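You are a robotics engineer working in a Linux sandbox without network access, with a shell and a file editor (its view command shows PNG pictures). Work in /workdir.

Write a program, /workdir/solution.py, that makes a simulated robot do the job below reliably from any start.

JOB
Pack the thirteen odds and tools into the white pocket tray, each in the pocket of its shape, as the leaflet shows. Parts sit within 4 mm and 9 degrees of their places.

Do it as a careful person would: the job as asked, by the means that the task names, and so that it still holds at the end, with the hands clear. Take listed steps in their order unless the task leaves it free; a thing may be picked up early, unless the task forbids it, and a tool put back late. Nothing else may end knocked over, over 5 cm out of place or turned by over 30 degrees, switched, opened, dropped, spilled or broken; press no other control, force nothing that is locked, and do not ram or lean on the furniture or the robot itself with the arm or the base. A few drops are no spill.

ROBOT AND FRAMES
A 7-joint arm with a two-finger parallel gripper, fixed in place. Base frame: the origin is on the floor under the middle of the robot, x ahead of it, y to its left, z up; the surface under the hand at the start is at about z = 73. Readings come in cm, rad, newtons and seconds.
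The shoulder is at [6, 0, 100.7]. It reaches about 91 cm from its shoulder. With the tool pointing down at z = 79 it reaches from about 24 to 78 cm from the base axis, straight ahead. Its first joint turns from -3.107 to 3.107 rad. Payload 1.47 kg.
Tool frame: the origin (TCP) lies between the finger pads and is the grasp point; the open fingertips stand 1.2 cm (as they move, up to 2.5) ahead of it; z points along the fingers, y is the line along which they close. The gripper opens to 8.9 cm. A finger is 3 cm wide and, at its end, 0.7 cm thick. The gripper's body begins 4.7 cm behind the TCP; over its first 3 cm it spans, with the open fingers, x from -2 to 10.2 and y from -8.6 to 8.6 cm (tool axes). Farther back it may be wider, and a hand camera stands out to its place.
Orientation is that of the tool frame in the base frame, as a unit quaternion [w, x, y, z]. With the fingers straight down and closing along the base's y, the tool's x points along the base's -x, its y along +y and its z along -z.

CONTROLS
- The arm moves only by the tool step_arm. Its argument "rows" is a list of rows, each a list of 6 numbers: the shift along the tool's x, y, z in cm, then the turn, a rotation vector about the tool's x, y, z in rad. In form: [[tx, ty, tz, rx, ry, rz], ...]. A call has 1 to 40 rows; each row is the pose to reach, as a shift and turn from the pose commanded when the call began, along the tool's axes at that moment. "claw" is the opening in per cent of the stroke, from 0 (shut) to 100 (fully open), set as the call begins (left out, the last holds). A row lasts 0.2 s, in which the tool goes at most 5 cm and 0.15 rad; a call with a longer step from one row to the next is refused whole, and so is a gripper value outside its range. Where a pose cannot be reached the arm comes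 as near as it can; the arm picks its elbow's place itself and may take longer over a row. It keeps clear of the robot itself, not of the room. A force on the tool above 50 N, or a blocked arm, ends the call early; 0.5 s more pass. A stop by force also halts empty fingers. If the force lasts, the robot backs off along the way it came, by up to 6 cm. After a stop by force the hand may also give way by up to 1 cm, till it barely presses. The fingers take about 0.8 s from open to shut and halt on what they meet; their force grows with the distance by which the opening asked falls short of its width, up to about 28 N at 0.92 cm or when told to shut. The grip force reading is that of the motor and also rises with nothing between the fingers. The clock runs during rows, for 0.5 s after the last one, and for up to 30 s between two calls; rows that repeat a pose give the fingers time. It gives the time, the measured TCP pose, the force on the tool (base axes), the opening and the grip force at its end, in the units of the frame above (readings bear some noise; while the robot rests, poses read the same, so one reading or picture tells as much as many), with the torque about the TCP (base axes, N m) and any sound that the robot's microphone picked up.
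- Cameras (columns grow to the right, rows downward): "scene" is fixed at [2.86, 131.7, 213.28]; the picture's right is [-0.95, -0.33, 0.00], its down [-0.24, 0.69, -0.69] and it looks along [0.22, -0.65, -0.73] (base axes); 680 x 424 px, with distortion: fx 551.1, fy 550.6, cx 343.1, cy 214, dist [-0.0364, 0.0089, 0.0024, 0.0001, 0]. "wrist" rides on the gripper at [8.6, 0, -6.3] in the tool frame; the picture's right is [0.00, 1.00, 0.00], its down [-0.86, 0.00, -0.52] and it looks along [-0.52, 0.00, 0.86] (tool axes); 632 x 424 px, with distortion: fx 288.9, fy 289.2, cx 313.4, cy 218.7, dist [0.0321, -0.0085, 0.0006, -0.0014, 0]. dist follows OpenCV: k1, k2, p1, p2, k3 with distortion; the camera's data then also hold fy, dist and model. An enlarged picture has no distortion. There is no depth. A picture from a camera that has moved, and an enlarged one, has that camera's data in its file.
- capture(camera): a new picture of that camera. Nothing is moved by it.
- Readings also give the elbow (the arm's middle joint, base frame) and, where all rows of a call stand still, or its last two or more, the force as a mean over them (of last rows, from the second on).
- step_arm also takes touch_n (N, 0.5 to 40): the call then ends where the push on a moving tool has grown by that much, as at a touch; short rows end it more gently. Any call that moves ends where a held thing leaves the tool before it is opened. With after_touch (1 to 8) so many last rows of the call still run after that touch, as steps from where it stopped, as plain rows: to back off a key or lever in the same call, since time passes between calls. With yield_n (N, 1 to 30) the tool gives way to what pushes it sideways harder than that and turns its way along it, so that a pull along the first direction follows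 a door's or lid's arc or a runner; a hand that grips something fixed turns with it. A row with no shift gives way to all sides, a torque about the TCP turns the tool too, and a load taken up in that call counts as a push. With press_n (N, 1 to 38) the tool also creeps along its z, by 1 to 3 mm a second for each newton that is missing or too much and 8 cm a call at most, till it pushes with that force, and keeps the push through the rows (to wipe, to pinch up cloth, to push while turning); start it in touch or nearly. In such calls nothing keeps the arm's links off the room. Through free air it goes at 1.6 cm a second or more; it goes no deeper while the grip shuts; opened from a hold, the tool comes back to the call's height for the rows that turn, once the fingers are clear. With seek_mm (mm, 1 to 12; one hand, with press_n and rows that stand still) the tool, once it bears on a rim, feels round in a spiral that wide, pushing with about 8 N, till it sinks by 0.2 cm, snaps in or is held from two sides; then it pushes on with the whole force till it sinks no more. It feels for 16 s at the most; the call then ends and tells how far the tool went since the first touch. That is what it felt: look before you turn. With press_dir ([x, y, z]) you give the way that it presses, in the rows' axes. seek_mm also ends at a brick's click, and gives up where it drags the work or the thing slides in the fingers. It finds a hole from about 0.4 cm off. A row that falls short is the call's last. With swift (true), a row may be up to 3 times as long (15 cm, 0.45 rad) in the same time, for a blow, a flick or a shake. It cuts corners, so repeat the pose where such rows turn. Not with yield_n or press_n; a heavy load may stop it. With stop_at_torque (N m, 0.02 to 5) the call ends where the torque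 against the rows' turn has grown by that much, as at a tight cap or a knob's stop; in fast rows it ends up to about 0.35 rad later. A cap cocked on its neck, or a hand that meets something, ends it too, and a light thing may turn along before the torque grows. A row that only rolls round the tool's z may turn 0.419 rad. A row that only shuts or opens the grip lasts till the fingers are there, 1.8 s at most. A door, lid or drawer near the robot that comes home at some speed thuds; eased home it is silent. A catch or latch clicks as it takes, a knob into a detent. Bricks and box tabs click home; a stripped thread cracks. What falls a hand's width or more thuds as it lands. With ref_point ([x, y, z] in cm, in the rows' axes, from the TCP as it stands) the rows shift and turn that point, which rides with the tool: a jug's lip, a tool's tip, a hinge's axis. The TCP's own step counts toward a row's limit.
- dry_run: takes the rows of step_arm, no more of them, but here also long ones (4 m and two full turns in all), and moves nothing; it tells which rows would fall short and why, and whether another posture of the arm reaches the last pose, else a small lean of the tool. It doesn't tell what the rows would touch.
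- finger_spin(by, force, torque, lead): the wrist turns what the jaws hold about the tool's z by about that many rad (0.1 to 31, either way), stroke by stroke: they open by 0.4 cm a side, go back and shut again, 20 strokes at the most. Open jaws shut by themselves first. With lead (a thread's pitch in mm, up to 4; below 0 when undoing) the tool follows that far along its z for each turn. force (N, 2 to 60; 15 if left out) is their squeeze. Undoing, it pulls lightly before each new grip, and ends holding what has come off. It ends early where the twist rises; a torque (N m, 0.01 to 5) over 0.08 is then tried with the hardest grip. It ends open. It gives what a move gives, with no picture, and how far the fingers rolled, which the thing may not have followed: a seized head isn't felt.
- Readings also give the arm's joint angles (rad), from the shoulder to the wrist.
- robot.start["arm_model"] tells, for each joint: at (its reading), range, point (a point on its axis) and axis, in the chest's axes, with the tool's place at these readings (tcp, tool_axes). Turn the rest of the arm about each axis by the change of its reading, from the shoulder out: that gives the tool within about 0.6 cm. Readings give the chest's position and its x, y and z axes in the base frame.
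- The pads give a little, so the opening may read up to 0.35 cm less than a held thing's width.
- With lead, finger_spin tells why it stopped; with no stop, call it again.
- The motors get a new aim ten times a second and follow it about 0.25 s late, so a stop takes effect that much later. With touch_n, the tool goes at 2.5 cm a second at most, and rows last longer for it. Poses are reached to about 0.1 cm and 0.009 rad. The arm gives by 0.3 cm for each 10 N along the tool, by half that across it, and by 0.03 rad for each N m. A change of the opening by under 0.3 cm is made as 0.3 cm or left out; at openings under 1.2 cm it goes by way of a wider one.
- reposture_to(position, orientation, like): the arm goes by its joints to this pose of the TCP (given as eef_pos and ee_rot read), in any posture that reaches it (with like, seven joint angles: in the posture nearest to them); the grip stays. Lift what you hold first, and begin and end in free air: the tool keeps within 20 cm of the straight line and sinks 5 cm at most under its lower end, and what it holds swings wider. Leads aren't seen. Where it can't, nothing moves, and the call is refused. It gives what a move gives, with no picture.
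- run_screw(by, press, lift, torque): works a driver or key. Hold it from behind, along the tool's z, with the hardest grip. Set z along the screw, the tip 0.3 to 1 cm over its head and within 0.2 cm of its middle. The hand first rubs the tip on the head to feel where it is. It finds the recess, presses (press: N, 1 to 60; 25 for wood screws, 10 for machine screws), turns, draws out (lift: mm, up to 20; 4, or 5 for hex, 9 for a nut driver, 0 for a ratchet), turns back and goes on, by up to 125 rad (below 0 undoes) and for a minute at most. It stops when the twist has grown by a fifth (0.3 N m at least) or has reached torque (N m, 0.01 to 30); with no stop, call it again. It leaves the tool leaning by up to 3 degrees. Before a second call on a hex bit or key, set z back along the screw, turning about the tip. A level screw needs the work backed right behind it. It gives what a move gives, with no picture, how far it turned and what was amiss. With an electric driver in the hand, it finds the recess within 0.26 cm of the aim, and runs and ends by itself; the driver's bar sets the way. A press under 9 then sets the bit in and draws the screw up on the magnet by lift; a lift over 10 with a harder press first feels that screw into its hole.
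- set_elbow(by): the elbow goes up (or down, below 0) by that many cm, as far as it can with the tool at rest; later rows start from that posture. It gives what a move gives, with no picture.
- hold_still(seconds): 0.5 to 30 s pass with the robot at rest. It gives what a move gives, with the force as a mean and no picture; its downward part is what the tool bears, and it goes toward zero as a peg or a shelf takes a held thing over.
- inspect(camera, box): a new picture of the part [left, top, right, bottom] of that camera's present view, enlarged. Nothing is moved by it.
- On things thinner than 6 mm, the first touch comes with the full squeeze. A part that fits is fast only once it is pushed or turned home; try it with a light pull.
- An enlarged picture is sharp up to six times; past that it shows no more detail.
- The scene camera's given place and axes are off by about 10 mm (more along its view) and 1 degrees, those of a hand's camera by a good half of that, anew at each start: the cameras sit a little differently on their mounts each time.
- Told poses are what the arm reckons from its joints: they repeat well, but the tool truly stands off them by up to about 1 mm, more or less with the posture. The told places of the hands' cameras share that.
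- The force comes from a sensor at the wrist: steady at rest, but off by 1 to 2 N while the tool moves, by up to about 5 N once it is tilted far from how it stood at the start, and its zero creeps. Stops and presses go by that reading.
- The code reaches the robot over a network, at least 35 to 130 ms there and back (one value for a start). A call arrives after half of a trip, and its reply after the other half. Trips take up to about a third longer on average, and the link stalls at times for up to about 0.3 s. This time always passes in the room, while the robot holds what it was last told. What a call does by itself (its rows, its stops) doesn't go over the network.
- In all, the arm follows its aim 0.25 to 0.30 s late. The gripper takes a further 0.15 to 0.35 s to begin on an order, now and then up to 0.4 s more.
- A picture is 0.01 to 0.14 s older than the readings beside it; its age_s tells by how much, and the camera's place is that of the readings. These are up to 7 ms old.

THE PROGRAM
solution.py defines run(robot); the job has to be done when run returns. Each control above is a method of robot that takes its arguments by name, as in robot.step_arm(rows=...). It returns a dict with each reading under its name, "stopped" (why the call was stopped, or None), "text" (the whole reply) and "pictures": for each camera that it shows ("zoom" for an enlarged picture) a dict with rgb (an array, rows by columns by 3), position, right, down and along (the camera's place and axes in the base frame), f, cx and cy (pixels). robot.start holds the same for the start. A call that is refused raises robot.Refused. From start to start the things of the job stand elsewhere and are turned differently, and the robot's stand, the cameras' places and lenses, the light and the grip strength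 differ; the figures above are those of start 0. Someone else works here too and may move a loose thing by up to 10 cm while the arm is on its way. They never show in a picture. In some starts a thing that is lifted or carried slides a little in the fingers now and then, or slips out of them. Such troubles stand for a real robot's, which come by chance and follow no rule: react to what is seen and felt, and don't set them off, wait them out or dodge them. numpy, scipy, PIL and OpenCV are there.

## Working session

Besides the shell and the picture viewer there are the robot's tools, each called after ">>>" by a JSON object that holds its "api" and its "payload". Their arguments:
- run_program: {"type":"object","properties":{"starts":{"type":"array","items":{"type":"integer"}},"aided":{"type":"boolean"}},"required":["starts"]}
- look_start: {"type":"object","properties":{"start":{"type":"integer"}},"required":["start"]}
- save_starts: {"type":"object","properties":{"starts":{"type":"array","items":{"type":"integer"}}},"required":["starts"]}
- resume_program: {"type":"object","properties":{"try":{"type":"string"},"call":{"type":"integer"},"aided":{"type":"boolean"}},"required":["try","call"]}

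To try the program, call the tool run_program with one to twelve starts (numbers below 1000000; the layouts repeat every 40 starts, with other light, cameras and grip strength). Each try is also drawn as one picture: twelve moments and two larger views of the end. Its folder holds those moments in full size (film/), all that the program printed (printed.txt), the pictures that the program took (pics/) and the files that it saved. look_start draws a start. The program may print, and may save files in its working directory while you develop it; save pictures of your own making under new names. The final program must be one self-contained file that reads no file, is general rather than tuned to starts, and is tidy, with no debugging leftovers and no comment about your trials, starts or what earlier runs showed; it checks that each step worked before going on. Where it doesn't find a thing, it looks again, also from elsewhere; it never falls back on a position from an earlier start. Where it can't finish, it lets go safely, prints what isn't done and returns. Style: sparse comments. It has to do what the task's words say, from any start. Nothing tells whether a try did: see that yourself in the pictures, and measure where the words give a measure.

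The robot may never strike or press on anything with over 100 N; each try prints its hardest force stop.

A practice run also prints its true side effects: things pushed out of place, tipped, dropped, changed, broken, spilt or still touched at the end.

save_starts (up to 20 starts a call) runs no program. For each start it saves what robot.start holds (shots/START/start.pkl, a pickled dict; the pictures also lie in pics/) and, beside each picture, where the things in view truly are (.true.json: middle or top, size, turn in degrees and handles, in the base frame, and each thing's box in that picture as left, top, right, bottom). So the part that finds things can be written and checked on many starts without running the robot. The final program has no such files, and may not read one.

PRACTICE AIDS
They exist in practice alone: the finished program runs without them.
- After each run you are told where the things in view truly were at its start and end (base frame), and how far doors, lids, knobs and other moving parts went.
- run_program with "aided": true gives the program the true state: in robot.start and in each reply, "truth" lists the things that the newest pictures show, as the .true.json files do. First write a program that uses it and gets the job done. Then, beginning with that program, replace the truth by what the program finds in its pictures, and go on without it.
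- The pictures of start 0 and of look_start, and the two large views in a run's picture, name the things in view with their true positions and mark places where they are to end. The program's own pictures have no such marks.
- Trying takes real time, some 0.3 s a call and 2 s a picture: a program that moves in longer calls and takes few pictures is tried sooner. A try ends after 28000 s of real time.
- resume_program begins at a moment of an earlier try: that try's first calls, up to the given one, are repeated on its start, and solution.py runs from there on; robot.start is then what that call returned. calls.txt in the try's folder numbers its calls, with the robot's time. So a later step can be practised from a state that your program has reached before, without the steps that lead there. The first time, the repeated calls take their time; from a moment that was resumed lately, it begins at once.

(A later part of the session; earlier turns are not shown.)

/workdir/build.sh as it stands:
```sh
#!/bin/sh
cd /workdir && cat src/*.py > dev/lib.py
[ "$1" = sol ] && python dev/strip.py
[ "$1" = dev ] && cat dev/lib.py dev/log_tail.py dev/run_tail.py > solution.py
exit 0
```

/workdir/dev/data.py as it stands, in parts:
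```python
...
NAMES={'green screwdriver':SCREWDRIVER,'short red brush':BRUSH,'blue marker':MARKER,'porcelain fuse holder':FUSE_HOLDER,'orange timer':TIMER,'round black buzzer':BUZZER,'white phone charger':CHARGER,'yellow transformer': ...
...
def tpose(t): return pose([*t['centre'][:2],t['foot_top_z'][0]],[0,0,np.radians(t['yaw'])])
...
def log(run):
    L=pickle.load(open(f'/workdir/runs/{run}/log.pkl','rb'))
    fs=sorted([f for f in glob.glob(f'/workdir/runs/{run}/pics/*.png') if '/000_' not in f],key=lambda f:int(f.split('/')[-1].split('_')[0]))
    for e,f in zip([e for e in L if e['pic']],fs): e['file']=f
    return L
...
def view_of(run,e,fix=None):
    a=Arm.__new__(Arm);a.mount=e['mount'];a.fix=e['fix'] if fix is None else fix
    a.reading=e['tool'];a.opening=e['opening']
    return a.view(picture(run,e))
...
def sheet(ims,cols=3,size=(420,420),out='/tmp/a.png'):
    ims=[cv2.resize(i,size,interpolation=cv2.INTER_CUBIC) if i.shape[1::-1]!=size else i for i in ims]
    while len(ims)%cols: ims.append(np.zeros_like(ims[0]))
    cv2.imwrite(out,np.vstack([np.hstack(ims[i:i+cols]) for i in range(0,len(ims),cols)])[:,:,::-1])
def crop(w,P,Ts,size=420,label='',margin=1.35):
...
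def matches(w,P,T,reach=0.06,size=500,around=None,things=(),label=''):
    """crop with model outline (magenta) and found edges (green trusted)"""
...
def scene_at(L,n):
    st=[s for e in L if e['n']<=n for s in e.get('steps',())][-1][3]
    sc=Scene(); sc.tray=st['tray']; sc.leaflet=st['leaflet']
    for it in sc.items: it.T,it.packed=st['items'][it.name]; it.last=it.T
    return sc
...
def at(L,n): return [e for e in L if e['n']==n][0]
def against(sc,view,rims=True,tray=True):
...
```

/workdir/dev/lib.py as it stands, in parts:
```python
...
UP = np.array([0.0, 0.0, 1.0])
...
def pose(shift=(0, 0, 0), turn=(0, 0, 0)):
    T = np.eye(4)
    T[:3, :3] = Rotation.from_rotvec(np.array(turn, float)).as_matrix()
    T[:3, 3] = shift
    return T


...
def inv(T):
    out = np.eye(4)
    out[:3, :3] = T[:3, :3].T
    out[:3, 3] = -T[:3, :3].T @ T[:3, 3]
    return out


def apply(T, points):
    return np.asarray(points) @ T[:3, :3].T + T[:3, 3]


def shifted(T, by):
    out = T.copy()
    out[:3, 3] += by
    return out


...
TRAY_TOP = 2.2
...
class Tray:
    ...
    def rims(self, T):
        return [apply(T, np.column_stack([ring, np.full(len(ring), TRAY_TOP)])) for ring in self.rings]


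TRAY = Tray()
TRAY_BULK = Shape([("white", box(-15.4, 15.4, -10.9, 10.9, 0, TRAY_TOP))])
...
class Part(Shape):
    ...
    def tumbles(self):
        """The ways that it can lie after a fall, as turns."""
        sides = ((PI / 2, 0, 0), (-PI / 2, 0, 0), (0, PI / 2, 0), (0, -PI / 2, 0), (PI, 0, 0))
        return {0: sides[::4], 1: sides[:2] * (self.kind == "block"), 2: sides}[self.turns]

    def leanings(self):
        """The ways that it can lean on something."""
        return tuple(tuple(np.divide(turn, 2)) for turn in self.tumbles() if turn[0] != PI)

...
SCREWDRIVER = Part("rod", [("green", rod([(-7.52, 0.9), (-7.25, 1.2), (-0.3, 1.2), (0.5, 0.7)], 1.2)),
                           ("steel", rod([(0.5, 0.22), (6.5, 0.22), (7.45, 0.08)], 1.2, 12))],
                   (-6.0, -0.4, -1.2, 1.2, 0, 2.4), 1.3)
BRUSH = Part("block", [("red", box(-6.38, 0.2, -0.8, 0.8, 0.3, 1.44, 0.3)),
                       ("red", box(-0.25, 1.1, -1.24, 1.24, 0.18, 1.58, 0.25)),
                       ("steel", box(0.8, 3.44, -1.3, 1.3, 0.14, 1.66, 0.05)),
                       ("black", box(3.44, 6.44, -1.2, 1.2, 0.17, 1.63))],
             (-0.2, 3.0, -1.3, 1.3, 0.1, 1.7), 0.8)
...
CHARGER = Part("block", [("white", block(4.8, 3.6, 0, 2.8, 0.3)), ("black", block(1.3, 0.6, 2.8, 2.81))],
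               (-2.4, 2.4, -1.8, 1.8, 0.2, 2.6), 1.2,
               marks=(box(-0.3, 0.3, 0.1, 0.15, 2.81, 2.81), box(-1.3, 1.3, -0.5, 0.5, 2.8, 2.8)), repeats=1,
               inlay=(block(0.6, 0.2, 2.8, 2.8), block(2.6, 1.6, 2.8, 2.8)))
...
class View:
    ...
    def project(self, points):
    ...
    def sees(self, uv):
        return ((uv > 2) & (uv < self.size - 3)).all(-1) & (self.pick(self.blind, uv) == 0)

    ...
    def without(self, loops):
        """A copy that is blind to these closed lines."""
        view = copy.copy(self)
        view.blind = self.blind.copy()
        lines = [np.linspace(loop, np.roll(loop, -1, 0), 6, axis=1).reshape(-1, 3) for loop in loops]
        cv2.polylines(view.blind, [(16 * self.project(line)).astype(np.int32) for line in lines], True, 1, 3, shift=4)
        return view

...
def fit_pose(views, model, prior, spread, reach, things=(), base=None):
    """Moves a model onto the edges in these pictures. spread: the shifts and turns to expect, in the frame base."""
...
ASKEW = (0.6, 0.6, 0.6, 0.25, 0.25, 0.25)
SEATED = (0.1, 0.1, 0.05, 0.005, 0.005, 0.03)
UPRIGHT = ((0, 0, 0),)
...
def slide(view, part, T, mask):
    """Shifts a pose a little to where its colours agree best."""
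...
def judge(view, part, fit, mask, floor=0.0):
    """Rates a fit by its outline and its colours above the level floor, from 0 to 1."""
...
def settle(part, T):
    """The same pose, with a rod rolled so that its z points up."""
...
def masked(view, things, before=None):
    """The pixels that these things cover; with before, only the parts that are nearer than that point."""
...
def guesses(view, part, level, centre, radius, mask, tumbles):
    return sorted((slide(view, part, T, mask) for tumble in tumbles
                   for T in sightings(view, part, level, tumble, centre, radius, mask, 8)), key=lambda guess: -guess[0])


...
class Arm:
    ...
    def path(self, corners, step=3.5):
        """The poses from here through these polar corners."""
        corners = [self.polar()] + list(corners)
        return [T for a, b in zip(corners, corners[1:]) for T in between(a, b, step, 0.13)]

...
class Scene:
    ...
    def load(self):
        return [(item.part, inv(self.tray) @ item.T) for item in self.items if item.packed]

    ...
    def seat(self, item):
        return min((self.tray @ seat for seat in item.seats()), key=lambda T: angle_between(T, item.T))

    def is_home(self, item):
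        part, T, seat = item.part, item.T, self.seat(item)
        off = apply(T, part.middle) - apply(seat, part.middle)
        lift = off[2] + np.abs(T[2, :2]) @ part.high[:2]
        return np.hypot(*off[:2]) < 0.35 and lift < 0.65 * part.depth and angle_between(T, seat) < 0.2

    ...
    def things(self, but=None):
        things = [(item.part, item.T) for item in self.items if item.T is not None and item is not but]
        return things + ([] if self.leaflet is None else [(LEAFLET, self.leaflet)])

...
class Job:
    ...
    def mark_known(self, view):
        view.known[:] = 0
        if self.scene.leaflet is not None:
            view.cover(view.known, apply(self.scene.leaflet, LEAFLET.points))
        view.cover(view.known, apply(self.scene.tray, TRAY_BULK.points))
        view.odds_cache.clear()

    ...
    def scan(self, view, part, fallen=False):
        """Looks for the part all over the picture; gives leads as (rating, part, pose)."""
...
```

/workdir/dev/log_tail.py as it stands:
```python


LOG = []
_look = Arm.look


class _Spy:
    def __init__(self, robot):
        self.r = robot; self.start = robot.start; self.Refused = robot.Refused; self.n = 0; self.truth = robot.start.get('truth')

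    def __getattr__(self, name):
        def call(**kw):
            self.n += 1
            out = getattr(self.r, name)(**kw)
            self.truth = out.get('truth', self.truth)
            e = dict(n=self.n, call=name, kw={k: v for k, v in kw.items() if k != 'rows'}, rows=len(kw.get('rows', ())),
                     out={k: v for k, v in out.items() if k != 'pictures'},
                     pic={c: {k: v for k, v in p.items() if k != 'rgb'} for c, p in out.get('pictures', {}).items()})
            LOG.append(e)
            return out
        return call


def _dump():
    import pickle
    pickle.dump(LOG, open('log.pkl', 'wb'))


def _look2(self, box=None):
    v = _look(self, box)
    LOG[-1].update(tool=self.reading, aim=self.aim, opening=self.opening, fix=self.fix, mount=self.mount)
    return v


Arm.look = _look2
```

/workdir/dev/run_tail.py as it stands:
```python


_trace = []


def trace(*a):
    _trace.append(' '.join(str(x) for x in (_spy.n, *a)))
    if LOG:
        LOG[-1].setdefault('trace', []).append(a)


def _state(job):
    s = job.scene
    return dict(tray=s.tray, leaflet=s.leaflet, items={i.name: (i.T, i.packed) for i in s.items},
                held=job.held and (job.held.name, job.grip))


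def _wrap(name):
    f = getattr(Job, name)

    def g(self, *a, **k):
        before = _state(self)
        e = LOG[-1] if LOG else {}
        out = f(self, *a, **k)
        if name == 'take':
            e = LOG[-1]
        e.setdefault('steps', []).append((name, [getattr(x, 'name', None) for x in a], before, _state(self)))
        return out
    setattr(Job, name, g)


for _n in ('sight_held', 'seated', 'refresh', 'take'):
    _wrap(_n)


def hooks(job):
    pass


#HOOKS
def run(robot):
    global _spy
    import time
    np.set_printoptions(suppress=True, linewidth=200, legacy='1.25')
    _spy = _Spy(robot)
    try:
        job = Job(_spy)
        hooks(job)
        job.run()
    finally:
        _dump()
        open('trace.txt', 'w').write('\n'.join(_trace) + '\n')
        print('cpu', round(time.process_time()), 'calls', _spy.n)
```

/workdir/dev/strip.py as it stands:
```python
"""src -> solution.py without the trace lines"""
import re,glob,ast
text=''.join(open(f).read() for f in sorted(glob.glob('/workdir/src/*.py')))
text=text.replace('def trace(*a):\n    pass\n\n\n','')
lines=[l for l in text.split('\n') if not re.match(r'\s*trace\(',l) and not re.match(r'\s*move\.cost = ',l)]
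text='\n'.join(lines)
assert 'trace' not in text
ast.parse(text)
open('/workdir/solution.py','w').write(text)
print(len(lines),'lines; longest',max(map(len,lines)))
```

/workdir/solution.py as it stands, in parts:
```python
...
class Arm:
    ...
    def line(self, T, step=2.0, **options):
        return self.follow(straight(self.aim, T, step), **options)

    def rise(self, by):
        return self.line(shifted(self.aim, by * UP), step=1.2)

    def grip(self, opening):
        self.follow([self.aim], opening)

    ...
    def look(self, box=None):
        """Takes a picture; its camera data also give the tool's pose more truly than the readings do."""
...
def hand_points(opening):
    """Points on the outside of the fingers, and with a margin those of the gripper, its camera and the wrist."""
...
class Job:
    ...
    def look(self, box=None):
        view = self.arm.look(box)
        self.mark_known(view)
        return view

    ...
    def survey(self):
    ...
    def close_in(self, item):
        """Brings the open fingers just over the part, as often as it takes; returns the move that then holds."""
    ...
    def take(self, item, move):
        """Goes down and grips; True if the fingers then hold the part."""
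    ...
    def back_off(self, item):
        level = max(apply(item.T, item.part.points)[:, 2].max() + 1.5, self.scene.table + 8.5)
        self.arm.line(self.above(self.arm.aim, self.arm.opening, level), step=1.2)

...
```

```bash
cd /workdir && cat > /tmp/v.py <<'EOF'
import sys; sys.path.insert(0,'/workdir/dev')
from data import *
r='017_start17';L=log(r)
ims=[]
for n in (385,388,391,394,397,399,402,405,409,412):
    e=[e for e in L if e['n']>=n and e['call']=='capture'][0]
    w=view_of(r,e);t=[t for t in e['out']['truth'] if 'charger' in t['name']]
    print(e['n'],[(x['centre'],x['yaw'],x['tilt']) for x in t])
    if t: ims.append(crop(w,CHARGER,[tpose(t[0])],size=320,label=e['n'],margin=2.5))
sheet(ims,5,(320,320))
EOF
python /tmp/v.py
```

```text
387 [([38.0, 28.6, 76.6], 175.0, 0)]
390 [([38.0, 28.6, 76.6], 175.0, 0)]
393 [([38.0, 28.6, 76.6], 175.0, 0)]
396 [([38.0, 28.6, 76.6], 175.0, 0)]
399 [([38.0, 28.6, 76.6], 175.0, 0)]
399 [([38.0, 28.6, 76.6], 175.0, 0)]
402 [([38.0, 28.6, 76.6], 175.0, 0)]
405 [([38.0, 28.6, 76.6], 175.0, 0)]
409 [([38.0, 28.6, 76.6], 175.0, 0)]
412 [([38.0, 28.6, 76.6], 175.0, 0)]
```

View /tmp/a.png

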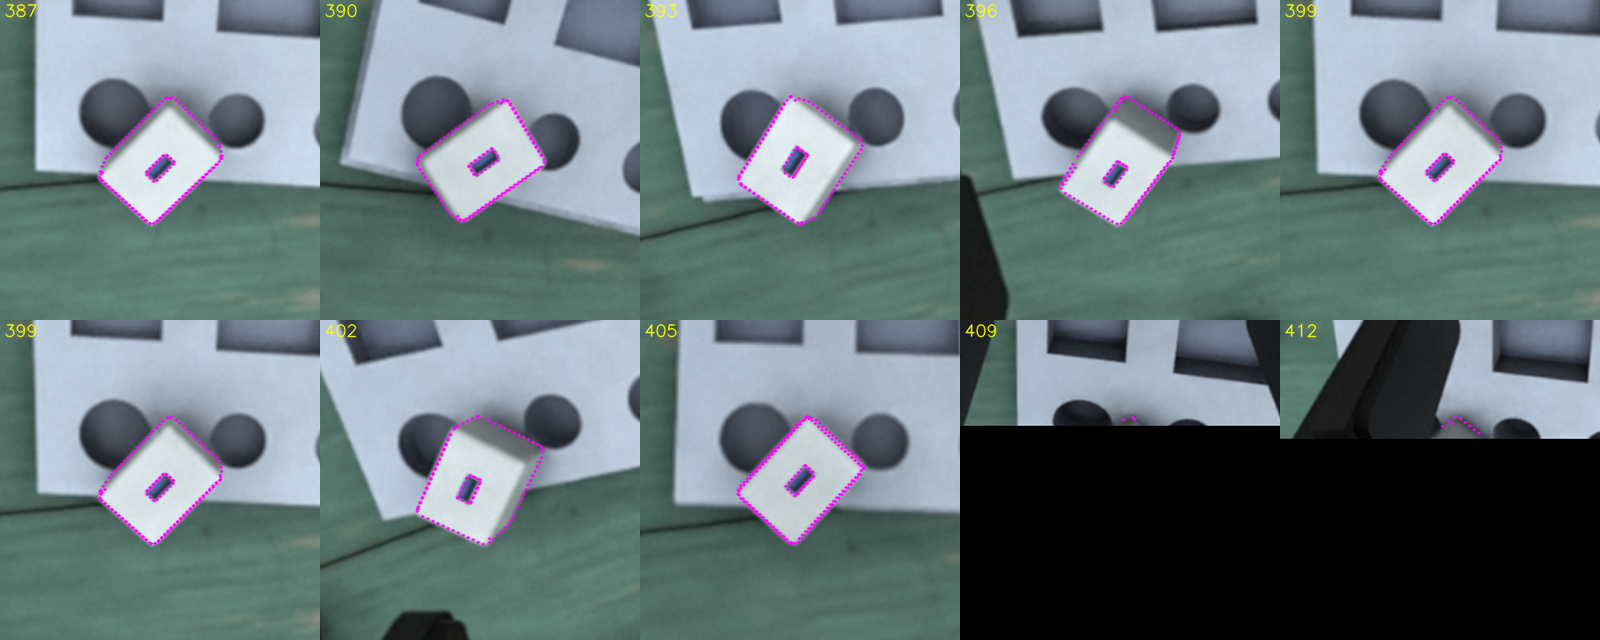

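```bash
cd /workdir && cat > /tmp/v.py <<'EOF'
import sys; sys.path.insert(0,'/workdir/dev')
from data import *
r='017_start17';L=log(r)
for n in (387,390,393,396,402,405):
    e=at(L,n);w=view_of(r,e);sc=scene_at(L,n);it=sc.items[6];it.T=None
    j=Job.__new__(Job);j.scene=sc;j.mark_known(w)
    t=[t for t in e['out']['truth'] if 'charger' in t['name']][0]
    P=CHARGER;things=sc.things();mask=masked(w,things)
    on=w.against(masked(w,[(TRAY_BULK,sc.tray)])&~mask)
    g=guesses(on,P,sc.tray[2,3]+TRAY_TOP,sc.tray[:3,3],19,mask,UPRIGHT+P.tumbles()+P.leanings())
    near=[(k,round(float(s),2),T[2,:3].round(1)) for k,(s,T) in enumerate(g) if np.linalg.norm(apply(T,P.middle)-t['centre'])<1.2]
    T=tpose(t);w2=w.without(TRAY.rims(sc.tray))
    f=judge(w2,P,fit_pose([w2],P,T,ASKEW,.4,things),mask)
    print(n,len(g),round(float(g[0][0]),2),near[:4],'true',round(float(slide(on,P,T,mask)[0]),2),round(f.support,2),round(f.rating,2))
    print('   ',[(round(a,2),(apply(T,P.middle)-t['centre']).round(1),T[2,:3].round(1)) for a,_,T in sorted(j.scan(w,P,True),key=lambda l:-l[0])[:2]])
EOF
python /tmp/v.py
```

```text
387 62 1.5 [] true -1.04 0.91 0.83
    [(np.float64(0.23), array([9.5, 8.7, 0.3]), array([ 0. ,  1. , -0.1])), (np.float64(0.22), array([ 17.6, -10. ,   1. ]), array([0.1, 0.8, 0.6]))]
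390 78 2.48 [] true -0.92 0.84 0.8
    [(np.float64(0.44), array([-19.5,  27.7,  -2.1]), array([ 0., -0., -1.])), (np.float64(0.33), array([-19.5,  27.7,  -2.1]), array([-0., -0.,  1.]))]
393 52 1.12 [] true -1.0 0.82 0.78
    [(np.float64(0.2), array([ 17. , -10.9,   0.2]), array([ 0. , -0.7,  0.7])), (np.float64(0.19), array([ 16.5, -11. ,   1.1]), array([-1. , -0. ,  0.1]))]
396 60 0.12 [] true -1.03 0.79 0.71
    [(np.float64(0.43), array([13.7, 10.2,  0.8]), array([ 0.1,  1. , -0.2])), (np.float64(0.3), array([13.4, 10. ,  1.5]), array([-1. ,  0.1, -0.2]))]
402 60 1.18 [] true -0.83 0.81 0.73
    [(np.float64(0.28), array([13.8, -5.7,  1.7]), array([ 1., -0.,  0.])), (np.float64(0.19), array([ 17.7, -11.3,  -0.1]), array([ 0. , -0.1,  1. ]))]
405 60 1.99 [] true -0.92 0.88 0.84
    [(np.float64(0.49), array([12.4, 10. ,  0.8]), array([ 0.1, -0.2,  1. ])), (np.float64(0.25), array([ 17.3, -11. ,   0.8]), array([ 0. , -0.7,  0.7]))]
```

```bash
cd /workdir && cat > /tmp/v.py <<'EOF'
import sys; sys.path.insert(0,'/workdir/dev')
from data import *
r='017_start17';L=log(r)
es=[e for e in L if e['call']=='capture'][-2:]
V=[view_of(r,e) for e in es];sc=scene_at(L,es[-1]['n']);it=sc.items[1];seat=sc.seat(it)
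print([t for t in es[-1]['out']['truth'] if 'brush' in t['name']])
ims=[]
for T in (seat,it.T):
  for w in V: ims.append(matches(w,BRUSH,T,size=640,things=sc.things(it)+[(TRAY_BULK,sc.tray)]))
sheet(ims,2,(640,640))
EOF
python /tmp/v.py; grep -h 'seated brush' -A1 runs/01[3467]*/trace.txt | grep -v '^--\|marker' | cut -c1-80 | awk '{printf "%s %s %s | ", $2,$3,$4}'
```

```text
[{'name': 'short red brush', 'centre': [49.7, 34.9, 75.3], 'size': [12.8, 2.6, 1.8], 'yaw': 126.0, 'tilt': 0, 'foot_top_z': [74.4, 76.2]}]
seated brush 0.73 | seated brush 0.83 | seated brush 0.72 | seated brush 0.83 | seated brush 0.65 | seated brush 0.82 | seated brush 0.71 | seated brush 0.84 | seated brush 0.73 | seated brush 0.7 | askew 0.83 [-0.1 | seated brush 0.73 | seated brush 0.7 | seated brush 0.73 | seated brush 0.8 | seated brush 0.79 | seated brush 0.72 | seated brush 0.71 | seated brush 0.71 | seated brush 0.8 | seated brush 0.65 | seated brush 0.66 | seated brush 0.68 | seated brush 0.02 | found brush 0.8 | seated brush 0.68 | seated brush 0.82 | seated brush 0.82 | seated brush 0.75 | seated brush 0.83 | seated brush 0.82 | seated brush 0.61 | seated brush 0.59 | askew 0.74 [ | seated brush 0.59 | askew 0.76 [ | seated brush 0.73 | seated brush 0.82 | seated brush 0.03 | found brush 0.67 | seated brush 0.73 | seated brush 0.84 | 
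```

View /tmp/a.png

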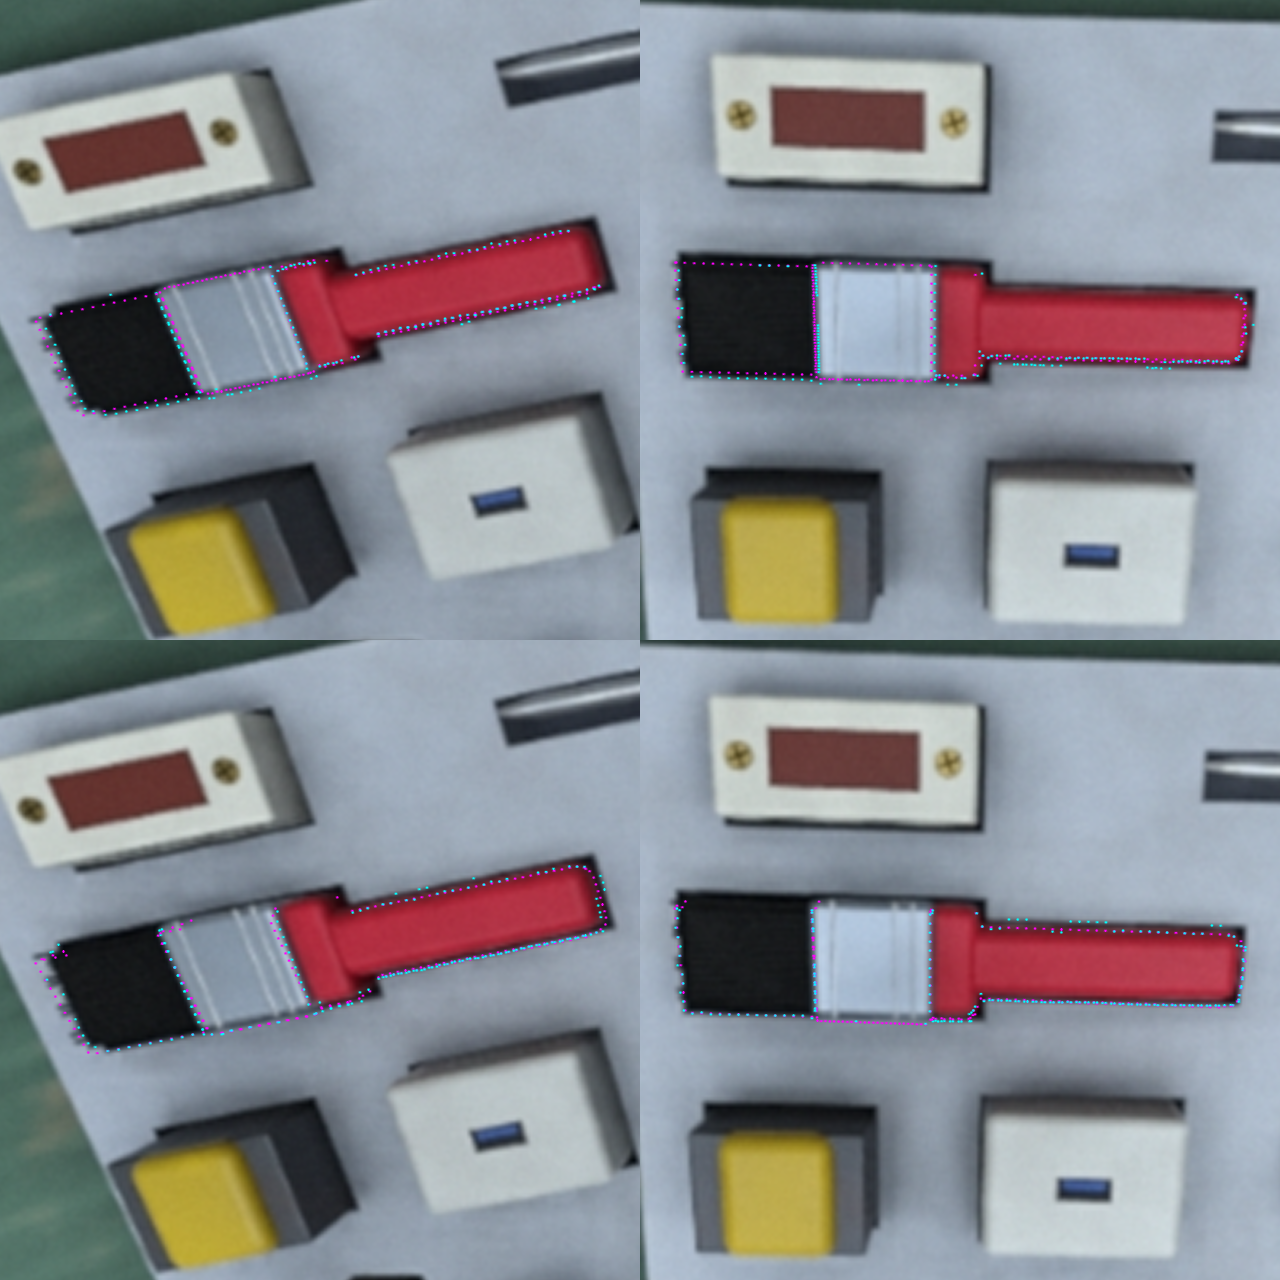

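```bash
cd /workdir && cat > dev/t_seated2.py <<'EOF'
import sys,os; sys.path.insert(0,'/workdir/dev')
from data import *
import lib
rows=[]
for r in sorted(map(os.path.basename,sum((glob.glob(f'/workdir/runs/{p}*') for p in sys.argv[2:]),[]))):
  L=log(r);caps=[e for e in L if e['call']=='capture']
  for e in L:
    for name,args,before,after in e.get('steps',()):
        if name!='seated': continue
        es=[c for c in caps if c['n']<=e['n']][-2:];V=[view_of(r,c) for c in es]
        sc=Scene();sc.tray=before['tray'];sc.leaflet=before['leaflet']
        for it in sc.items: it.T,it.packed=before['items'][it.name]
        it=[i for i in sc.items if i.name==args[1]][0];it.marks_read=False
        j=Job.__new__(Job);j.scene=sc
        for w in V: j.mark_known(w)
        P=it.part;seat=sc.seat(it);things=sc.things(it)+[(TRAY_BULK,sc.tray)]
        ts=[t for c in es for t in c['out']['truth'] if NAMES.get(t['name']) is P]
        mid=apply(seat,P.middle)
        t=min(ts,key=lambda t:np.linalg.norm(t['centre']-mid)) if ts else None
        good=t is not None and np.linalg.norm(t['centre']-mid)<.3 and (t['tilt']<6 or P.kind=='rod')
        res=[]
        for views in (V,[w.without(TRAY.rims(sc.tray)) for w in V]):
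            def rated(prior,spread,reach):
                fit=fit_pose(views,P,prior,spread,reach,things)
                return max(judge(w,P,fit,masked(w,things,apply(fit.T,P.middle)),sc.table+TRAY_TOP).rating for w in V),settle(P,fit.T)
            a=rated(seat,SEATED,.25)
            b=max((rated(shifted(seat,l*P.depth*UP),ASKEW,.5) for l in (0,.5,1)),key=lambda x:x[0])
            it.T=b[1]
            res+= [a[0],b[0],sc.is_home(it)]
        rows.append((r,e['n'],it.name,good,None if t is None else ((t['centre']-mid).round(1),t['tilt']),res))
pickle.dump(rows,open(sys.argv[1],'wb'))
EOF
(OMP_NUM_THREADS=1 python dev/t_seated2.py /tmp/s1.pkl 013 017 &  OMP_NUM_THREADS=1 python dev/t_seated2.py /tmp/s2.pkl 014 016; wait)
cat > /tmp/v.py <<'EOF'
import pickle,numpy as np
R=pickle.load(open('/tmp/s1.pkl','rb'))+pickle.load(open('/tmp/s2.pkl','rb'))
print(len(R),sum(r[3] for r in R))
for r in R:
    a,b,h,a2,b2,h2=r[5]
    if not r[3] or a<.55 or a2<.5 or (b>a+.05 and not h) or (b2>a2+.05 and not h2): print(r[0][1:],r[1],r[2][:9],r[3],r[4] if not r[3] else '',np.round([a,b],2),int(h),np.round([a2,b2],2),int(h2))
EOF
python /tmp/v.py
```

```text
530 498
13_start15 341 second ca False (array([0. , 0.3, 0. ]), 0) [0.89 0.9 ] 1 [0.9  0.89] 1
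13_start2 365 screwdriv True  [0.9  0.91] 1 [0.   0.91] 0
13_start5 373 screwdriv True  [0.9  0.89] 1 [0.   0.74] 0
13_start5 373 motor True  [0.55 0.65] 1 [0.58 0.7 ] 1
13_start6 152 timer True  [0.52 0.55] 1 [0.47 0.51] 1
17_start17 742 transform False (array([-0.1,  0.2,  0.5]), 21) [0.2  0.35] 0 [0.15 0.83] 0
17_start17 912 first cap False (array([-6. , -6.3, -1.5]), 90) [0.09 0.15] 0 [0.05 0.07] 1
17_start17 1092 brush True  [0.59 0.74] 0 [0.51 0.67] 1
17_start17 1107 brush True  [0.59 0.76] 0 [0.57 0.65] 1
17_start17 1107 motor True  [0.69 0.71] 1 [0.64 0.72] 0
17_start21 75 screwdriv False (array([ 0.3, -0.3,  1.3]), 46) [0.09 0.62] 0 [0.11 0.68] 0
17_start21 402 transform False (array([ 1. , -1.9,  1.4]), 0) [0.01 0.04] 0 [0.01 0.02] 0
17_start21 686 second ca False (array([-3. ,  0. ,  1.7]), 0) [0.1  0.19] 0 [0.05 0.16] 0
17_start9 87 brush False (array([ 1.7, -2.8,  0.7]), 3) [0.03 0.05] 0 [0.   0.03] 0
17_start9 190 fuse hold False (array([ 0.8, -0.6,  1.1]), 27) [0.03 0.34] 0 [0.02 0.16] 0
17_start9 526 bottle False (array([ 0.4, -0.6,  0.4]), 19) [0.16 0.75] 0 [0.14 0.76] 0
14_start0 508 transform False (array([-0.1, -0. ,  0.6]), 23) [0.29 0.53] 0 [0.26 0.48] 0
14_start0 864 marker False (array([-0.3, -0. ,  0.1]), 8) [0.88 0.88] 1 [0.88 0.82] 1
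14_start0 967 marker False (array([-0.3, -0. ,  0.1]), 8) [0.85 0.86] 1 [0.83 0.77] 1
14_start0 967 transform False (array([-0.3, -0.1,  0. ]), 0) [0.64 0.68] 1 [0.66 0.76] 1
14_start16 369 second ca True  [0.47 0.84] 1 [0.49 0.9 ] 1
14_start16 369 motor True  [0.62 0.71] 1 [0.61 0.71] 0
14_start17 486 motor True  [0.61 0.7 ] 0 [0.58 0.65] 1
14_start21 50 screwdriv False (array([ 0.1, -0.1,  0.3]), 26) [0.67 0.68] 1 [0.72 0.68] 1
14_start21 477 screwdriv False (array([ 0.1, -0.1,  0.3]), 26) [0.74 0.84] 1 [0.8  0.89] 0
14_start21 532 screwdriv False (array([ 0.1, -0.1,  0.3]), 26) [0.73 0.83] 0 [0.86 0.79] 0
14_start21 532 motor True  [0.52 0.62] 1 [0.54 0.71] 1
14_start23 221 transform False (array([ 4.7, -6.6, -0.6]), 90) [0.01 0.02] 0 [0.   0.02] 0
16_start17 45 screwdriv False (array([-3.4,  2.9,  1.2]), 0) [0.06 0.09] 0 [0.01 0.13] 0
16_start17 326 charger False (array([-4.4, -0.2,  1.1]), 0) [0.25 0.26] 0 [0.11 0.15] 0
16_start17 755 first cap False (array([-1.4,  0.8,  1.5]), 0) [0.05 0.08] 0 [0.03 0.07] 0
16_start17 821 second ca False (array([-0.7, -2.3,  1.5]), 0) [0.13 0.19] 1 [0.11 0.12] 1
16_start17 882 motor False (array([0.4, 1.1, 0.4]), 55) [0.05 0.06] 0 [0.04 0.1 ] 0
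16_start17 2241 timer True  [0.46 0.48] 1 [0.47 0.43] 1
16_start21 116 brush False (array([ 5.1, -3.7,  0.9]), 0) [0.02 0.05] 0 [0.01 0.01] 0
16_start21 186 marker False (array([-0.3,  7.5,  1. ]), 90) [0.05 0.05] 0 [0.02 0.06] 0
16_start21 282 timer False (array([ 6.8, -3.9,  1.2]), 0) [0.01 0.02] 0 [0.01 0.02] 0
16_start21 408 charger False (array([0. , 0. , 0.1]), 180) [0.51 0.51] 1 [0.5  0.54] 1
16_start21 633 first cap False (array([-0. , -0.1,  0.1]), 180) [0.08 0.3 ] 1 [0.08 0.44] 0
16_start21 885 second ca False (array([-0.1,  0. ,  0.1]), 180) [0.07 0.24] 0 [0.07 0.22] 0
16_start21 942 second ca False (array([-0. , -0.2,  0.1]), 180) [0.14 0.22] 1 [0.15 0.21] 1
16_start21 1286 charger False (array([ 0. , -0.2,  0.1]), 180) [0.55 0.6 ] 1 [0.56 0.54] 1
16_start21 1539 charger False (array([ 0. , -0.1,  0.1]), 180) [0.54 0.6 ] 1 [0.55 0.47] 1
16_start3 252 buzzer False (array([4.1, 0.1, 1. ]), 0) [0.17 0.46] 1 [0.1  0.33] 0
16_start3 685 screwdriv True  [0.83 0.84] 1 [0.   0.36] 0
16_start3 716 screwdriv True  [0.83 0.84] 1 [0.   0.43] 0
```

```bash
cd /workdir && cat runs/015_start0/printed.txt | cut -c1-200; cat > /tmp/v.py <<'EOF'
import sys,os; sys.path.insert(0,'/workdir/dev')
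from data import *
for r in sorted(map(os.path.basename,glob.glob('/workdir/runs/01[34]*')+glob.glob('/workdir/runs/017_start17')+glob.glob('/workdir/runs/017_start21'))):
    L=pickle.load(open(f'/workdir/runs/{r}/log.pkl','rb'))
    cur=None;n0=None
    for e in L:
        for t in e.get('trace',()):
            if t[0]=='move': cur=t[1];mv=t
            if t[0]=='lowered' and cur=='marker': n0=e['n'];low=t;m=mv
    if not n0: continue
    caps=[e for e in L if e['call']=='capture']
    b=[e for e in caps if e['n']<n0][-1];a=[e for e in caps if e['n']>n0][0]
    g=lambda e,k:[t for t in e['out']['truth'] if k in t['name']][0]
    tray=tpose(g(b,'tray'));e=at(L,n0)
    sc=scene_at(L,n0+6)
    print(r,'tilt',g(b,'marker')['tilt'],g(a,'marker')['tilt'],'yaw',g(b,'marker')['yaw']-g(b,'tray')['yaw'],g(a,'marker')['yaw']-g(b,'tray')['yaw'],'y',(apply(inv(tray),g(b,'marker')['centre'])[1]+4).round(2),(apply(inv(tray),g(a,'marker')['centre'])[1]+4).round(2),'F',np.round(np.array(e['out']['force'])@tray[:3,:3],1),np.round(np.array(at(L,n0+1)['out']['force'])@tray[:3,:3],1),'lean',m[6][3:5],low[1],low[4])
EOF
python /tmp/v.py
```

```text
0 [([58.3, 48.6, 74.0], 21)] [([58.2, 48.6, 74.0], 21)] [([57.6, 48.6, 74.0], 71)]
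1 [([57.6, 48.6, 74.0], 71)] [([57.6, 48.6, 74.0], 70)] [([57.1, 48.5, 74.0], 90)]
2 [([57.1, 48.5, 74.0], 90)] [([57.1, 48.5, 74.0], 90)] [([56.9, 48.5, 74.0], 113)]
3 [([56.9, 48.5, 74.0], 113)] [([57.0, 48.5, 74.0], 114)] [([57.0, 48.5, 74.0], 120)]
4 [([57.0, 48.5, 74.0], 120)] [([57.1, 48.5, 74.0], 119)] [([57.1, 48.5, 74.0], 119)]
5 [([57.1, 48.5, 74.0], 119)] [([57.1, 48.5, 74.0], 120)] [([57.1, 48.5, 74.0], 119)]
6 [([57.1, 48.5, 74.0], 119)] [([57.1, 48.5, 74.0], 120)] [([57.1, 48.5, 74.0], 120)]
7 [([57.1, 48.5, 74.0], 120)] [([57.1, 48.5, 74.0], 120)] [([57.3, 48.4, 74.0], 106)]
cpu 28 calls 172
013_start15 tilt 1 2 yaw 0.0 0.0 y -0.03 0.04 F [-0.1  0.1 -0.2] [-0.   0.3 -0.2] lean [-0.  0.] 0.04 0.44
013_start2 tilt 0 12 yaw 0.0 0.0 y 0.1 -0.1 F [-0.1  0.   0.4] [-0.1 -0.3 -0.3] lean [0. 0.] -0.03 0.38
013_start5 tilt 0 1 yaw 0.0 0.0 y -0.0 -0.0 F [-0.3  1.  -0.7] [-0.3  1.1 -0.5] lean [0.01 0.  ] 0.05 0.45
013_start6 tilt 0 0 yaw 0.0 0.0 y -0.0 -0.07 F [-0.1 -0.2  0.1] [-0.1 -0.3  0.2] lean [ 0. -0.] -0.02 0.43
014_start0 tilt 0 22 yaw 0.0 -1.0 y -0.1 0.2 F [-0.2 -0.4 -0.4] [-0.2 -0.2 -0.7] lean [-0.  0.] 0.05 0.49
014_start16 tilt 1 11 yaw 0.0 0.0 y -0.03 -0.23 F [-0.2  0.1 -0.2] [-0.2 -0.   0. ] lean [ 0. -0.] 0.01 0.39
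014_start17 tilt 0 0 yaw 0.0 0.0 y 0.03 -0.11 F [-0.2 -0.6  0.1] [-0.3 -0.6  0.1] lean [0. 0.] -0.04 0.37
014_start21 tilt 0 10 yaw 0.0 0.0 y 0.05 -0.15 F [-0.3 -0.4 -0.3] [-0.3 -0.5  0. ] lean [ 0.26 -0.04] 0.04 0.51
014_start23 tilt 0 9 yaw -1.0 0.0 y 0.03 0.24 F [0.1 0.1 0.4] [ 0.1 -0.2  0. ] lean [-0. -0.] -0.03 0.33
014_start26 tilt 0 0 yaw 0.0 0.0 y -0.03 -0.1 F [-0.1 -0.2  0.1] [-0.1 -0.   0.1] lean [-0. -0.] 0.1 0.47
014_start7 tilt 0 0 yaw 1.0 1.0 y -0.1 -0.05 F [ 0.   0.7 -0.7] [-0.   0.6 -0.6] lean [-0.5 -0. ] -0.03 0.57
017_start17 tilt 1 1 yaw 0.0 0.0 y 0.03 -0.14 F [ 0.  -0.5  0. ] [ 0.  -0.5  0. ] lean [0. 0.] -0.02 0.41
017_start21 tilt 1 10 yaw 0.0 0.0 y -0.01 -0.08 F [-0.2 -0.3 -0.1] [-0.3 -0.3  0.1] lean [-0.01  0.  ] -0.0 0.45
```

```bash
cd /workdir && cat > dev/x_roll.py <<'EOF'


def hooks(job):
    def run():
        arm, scene = job.arm, job.scene
        job.survey()
        item = scene.items[2]
        res = {}

        def truth():
            return [(np.array(t['centre']), t['tilt']) for t in _spy.truth if 'marker' in t['name']][0]
        for k in range(30):
            overlap, drop = ((0.05, 0), (0.15, 0.1), (0.25, 0.2), (0.15, 0.2), (0.45, 0.45))[k % 5]
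            move = job.close_in(item)
            pick = move.pick(item.T)
            tips = apply(pick, hand_points(1.9))[:, 2].min()
            move.hand = inv(item.T) @ shifted(pick, UP * (scene.table + 0.95 - overlap - tips))
            before = truth()
            if not job.take(item, move):
                res.setdefault((overlap, drop), []).append('x')
                continue
            arm.rise(3)
            arm.line(shifted(arm.aim, (drop - 2.5) * UP))
            arm.line(shifted(arm.aim, -0.5 * UP), step=0.14, touch_n=4)
            job.look()
            held = truth()
            job.held = None
            arm.grip(move.width + 1.0)
            job.back_off(item)
            job.look()
            after = truth()
            res.setdefault((overlap, drop), []).append((held[1] - before[1], after[1] - held[1]))
        for k, v in res.items():
            print(k, *v)
    job.run = run
EOF
./build.sh dev; cat dev/x_roll.py >> solution.py
```

```text
(no output)
```

>>> {"api": "run_program", "payload": {"starts": [2,16], "aided": true}}

```text
start 2: the program ran to its end; ended at 565 s after 507 calls; force stops 0; side effects: none; picture: runs/018_start2/film.png
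truly, at the start (base frame, cm): white pocket tray middle [45.5, -16.4, 74.1], turned -90.0 degrees; green screwdriver middle [53.9, 18.2, 74.2], turned 18.0 degrees; short red brush middle [35.6, -46.0, 73.9], turned -86.0 degrees; blue marker middle [36.4, 21.7, 74.0], turned 47.0 degrees; porcelain fuse holder middle [60.6, -36.5, 74.2], turned -115.0 degrees; orange timer middle [69.8, -52.6, 74.5], turned -72.0 degrees; round black buzzer middle [63.0, -15.6, 74.0], turned 78.0 degrees; white phone charger middle [28.2, -1.7, 74.4], turned 14.0 degrees; yellow transformer middle [45.0, -39.3, 74.8], turned 138.0 degrees; dark red scent bottle middle [32.8, 10.4, 76.4], turned -173.0 degrees; teal block battery middle [52.6, 9.1, 75.4], turned 2.0 degrees; tall blue capacitor middle [27.1, 20.2, 75.1], turned -71.0 degrees; tall blue capacitor middle [30.5, -20.7, 75.1], turned -121.0 degrees; round silver motor middle [26.6, -15.3, 75.6], turned -102.0 degrees; peg tin middle [52.5, -69.0, 75.0], turned -90.0 degrees
truly, at the end (base frame, cm): white pocket tray middle [45.5, -16.4, 74.1], turned -90.0 degrees; green screwdriver middle [53.9, 18.2, 74.2], turned 18.0 degrees; blue marker middle [36.1, 21.7, 74.0], turned 44.0 degrees; porcelain fuse holder middle [60.6, -36.5, 74.2], turned -115.0 degrees; orange timer middle [69.8, -52.6, 74.5], turned -72.0 degrees; white phone charger middle [28.2, -1.7, 74.4], turned 14.0 degrees; dark red scent bottle middle [32.8, 10.4, 76.4], turned -173.0 degrees; teal block battery middle [52.6, 9.1, 75.4], turned 2.0 degrees; tall blue capacitor middle [27.1, 20.2, 75.1], turned -71.0 degrees; tall blue capacitor middle [30.5, -20.7, 75.1], turned -121.0 degrees; round silver motor middle [26.6, -15.3, 75.6],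 turned -102.0 degrees; stub aerial middle [36.5, 32.0, 76.5], turned -90.0 degrees; white radio knob middle [38.5, 40.0, 73.9], turned -90.0 degrees; brass thumb nut middle [30.5, 41.0, 73.7], turned -90.0 degrees; radio front shell middle [52.5, 37.0, 75.2], turned -90.0 degrees; red radio knob middle [38.5, 46.5, 73.9], turned -90.0 degrees
(0.05, 0) (0, 0) (2, -2) (1, -1) (1, 36) (0, -17) (0, -1)
(0.15, 0.1) (0, 0) (1, -1) (1, -1) (1, 15) (-4, 20) (0, 0)
(0.25, 0.2) (1, -1) (1, -1) (0, 3) (-2, 29) (2, 14) (0, 0)
(0.15, 0.2) (0, 0) (0, 0) (-1, -2) (-2, 0) (-2, -5) (-1, 1)
(0.45, 0.45) (0, 0) (0, 0) (0, 19) (-5, 21) (-1, 1) (-2, 1)
cpu 33 calls 507

start 16: the program ran to its end; ended at 583 s after 511 calls; force stops 0; side effects: none; picture: runs/018_start16/film.png
truly, at the start (base frame, cm): white pocket tray middle [42.4, 32.0, 74.1], turned -124.0 degrees; green screwdriver middle [31.9, 62.4, 74.2], turned 17.0 degrees; short red brush middle [85.5, 19.0, 73.9], turned -122.0 degrees; blue marker middle [55.4, 48.4, 74.0], turned 138.0 degrees; porcelain fuse holder middle [68.3, 1.2, 74.2], turned -119.0 degrees; orange timer middle [63.6, 11.6, 74.5], turned -30.0 degrees; round black buzzer middle [66.1, 20.2, 74.0], turned -121.0 degrees; white phone charger middle [26.1, 41.0, 74.4], turned -38.0 degrees; yellow transformer middle [50.1, 8.8, 74.8], turned 7.0 degrees; dark red scent bottle middle [13.8, 52.1, 76.4], turned -110.0 degrees; teal block battery middle [34.3, 49.2, 75.4], turned 115.0 degrees; tall blue capacitor middle [15.2, 41.2, 75.1], turned 114.0 degrees; tall blue capacitor middle [58.3, 15.6, 75.1], turned -36.0 degrees; round silver motor middle [19.4, 34.1, 75.6], turned 83.0 degrees
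truly, at the end (base frame, cm): white pocket tray middle [42.4, 32.0, 74.1], turned -124.0 degrees; green screwdriver middle [31.9, 62.4, 74.2], turned 17.0 degrees; short red brush middle [85.5, 19.0, 73.9], turned -122.0 degrees; blue marker middle [54.8, 47.2, 74.0], turned 137.0 degrees; porcelain fuse holder middle [68.3, 1.2, 74.2], turned -119.0 degrees; white phone charger middle [26.1, 41.0, 74.4], turned -38.0 degrees; dark red scent bottle middle [13.8, 52.1, 76.4], turned -110.0 degrees; teal block battery middle [34.3, 49.2, 75.4], turned 115.0 degrees; tall blue capacitor middle [15.2, 41.2, 75.1], turned 114.0 degrees; round silver motor middle [19.4, 34.1, 75.6], turned 83.0 degrees; leaflet middle [71.2, 54.2, 86.3], turned -51.0 degrees
(0.05, 0) (0, 0) (0, 0) (0, -1) (-1, -4) (0, 0) (0, 70)
(0.15, 0.1) (0, 0) (0, 0) (0, 0) (0, 0) (0, 0) (-2, -28)
(0.25, 0.2) (0, 0) (0, 0) (0, 0) (0, 0) (0, 0) (0, 0)
(0.15, 0.2) (0, 0) (0, 0) (1, -1) (0, 0) (0, 0) (0, 0)
(0.45, 0.45) (0, 0) (1, 0) (0, 5) (1, 29) (0, -10) (0, 0)
cpu 33 calls 511
```

```bash
cd /workdir
cat > /tmp/v.py <<'EOF'
import sys; sys.path.insert(0,'/workdir/dev')
from data import *
ims=[]
for r,lo in (('017_start17',75),('017_start21',45),('016_start3',45),('017_start9',45)):
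    L=log(r);k=0
    for e in L:
        if e['n']<lo or e['call']!='capture' or e['opening']<3.4: continue
        t=[t for t in e['out']['truth'] if 'screwd' in t['name']]
        if not t: continue
        t=t[0];w=view_of(r,e);T=pose(t['centre'],(0,0,np.radians(t['yaw'])))@pose((0,0,-1.2))
        if np.linalg.norm(w.eye-t['centre'])>24 or not w.sees(w.project(apply(T,(-3.5,0,2.4)))): continue
        ims.append(crop(w,SCREWDRIVER,[T],size=400,label=f"{r} {e['n']} {t['tilt']}",margin=1.0));k+=1
        if k==3: break
sheet(ims,4,(400,400))
EOF
python /tmp/v.py
```

```text
(no output)
```

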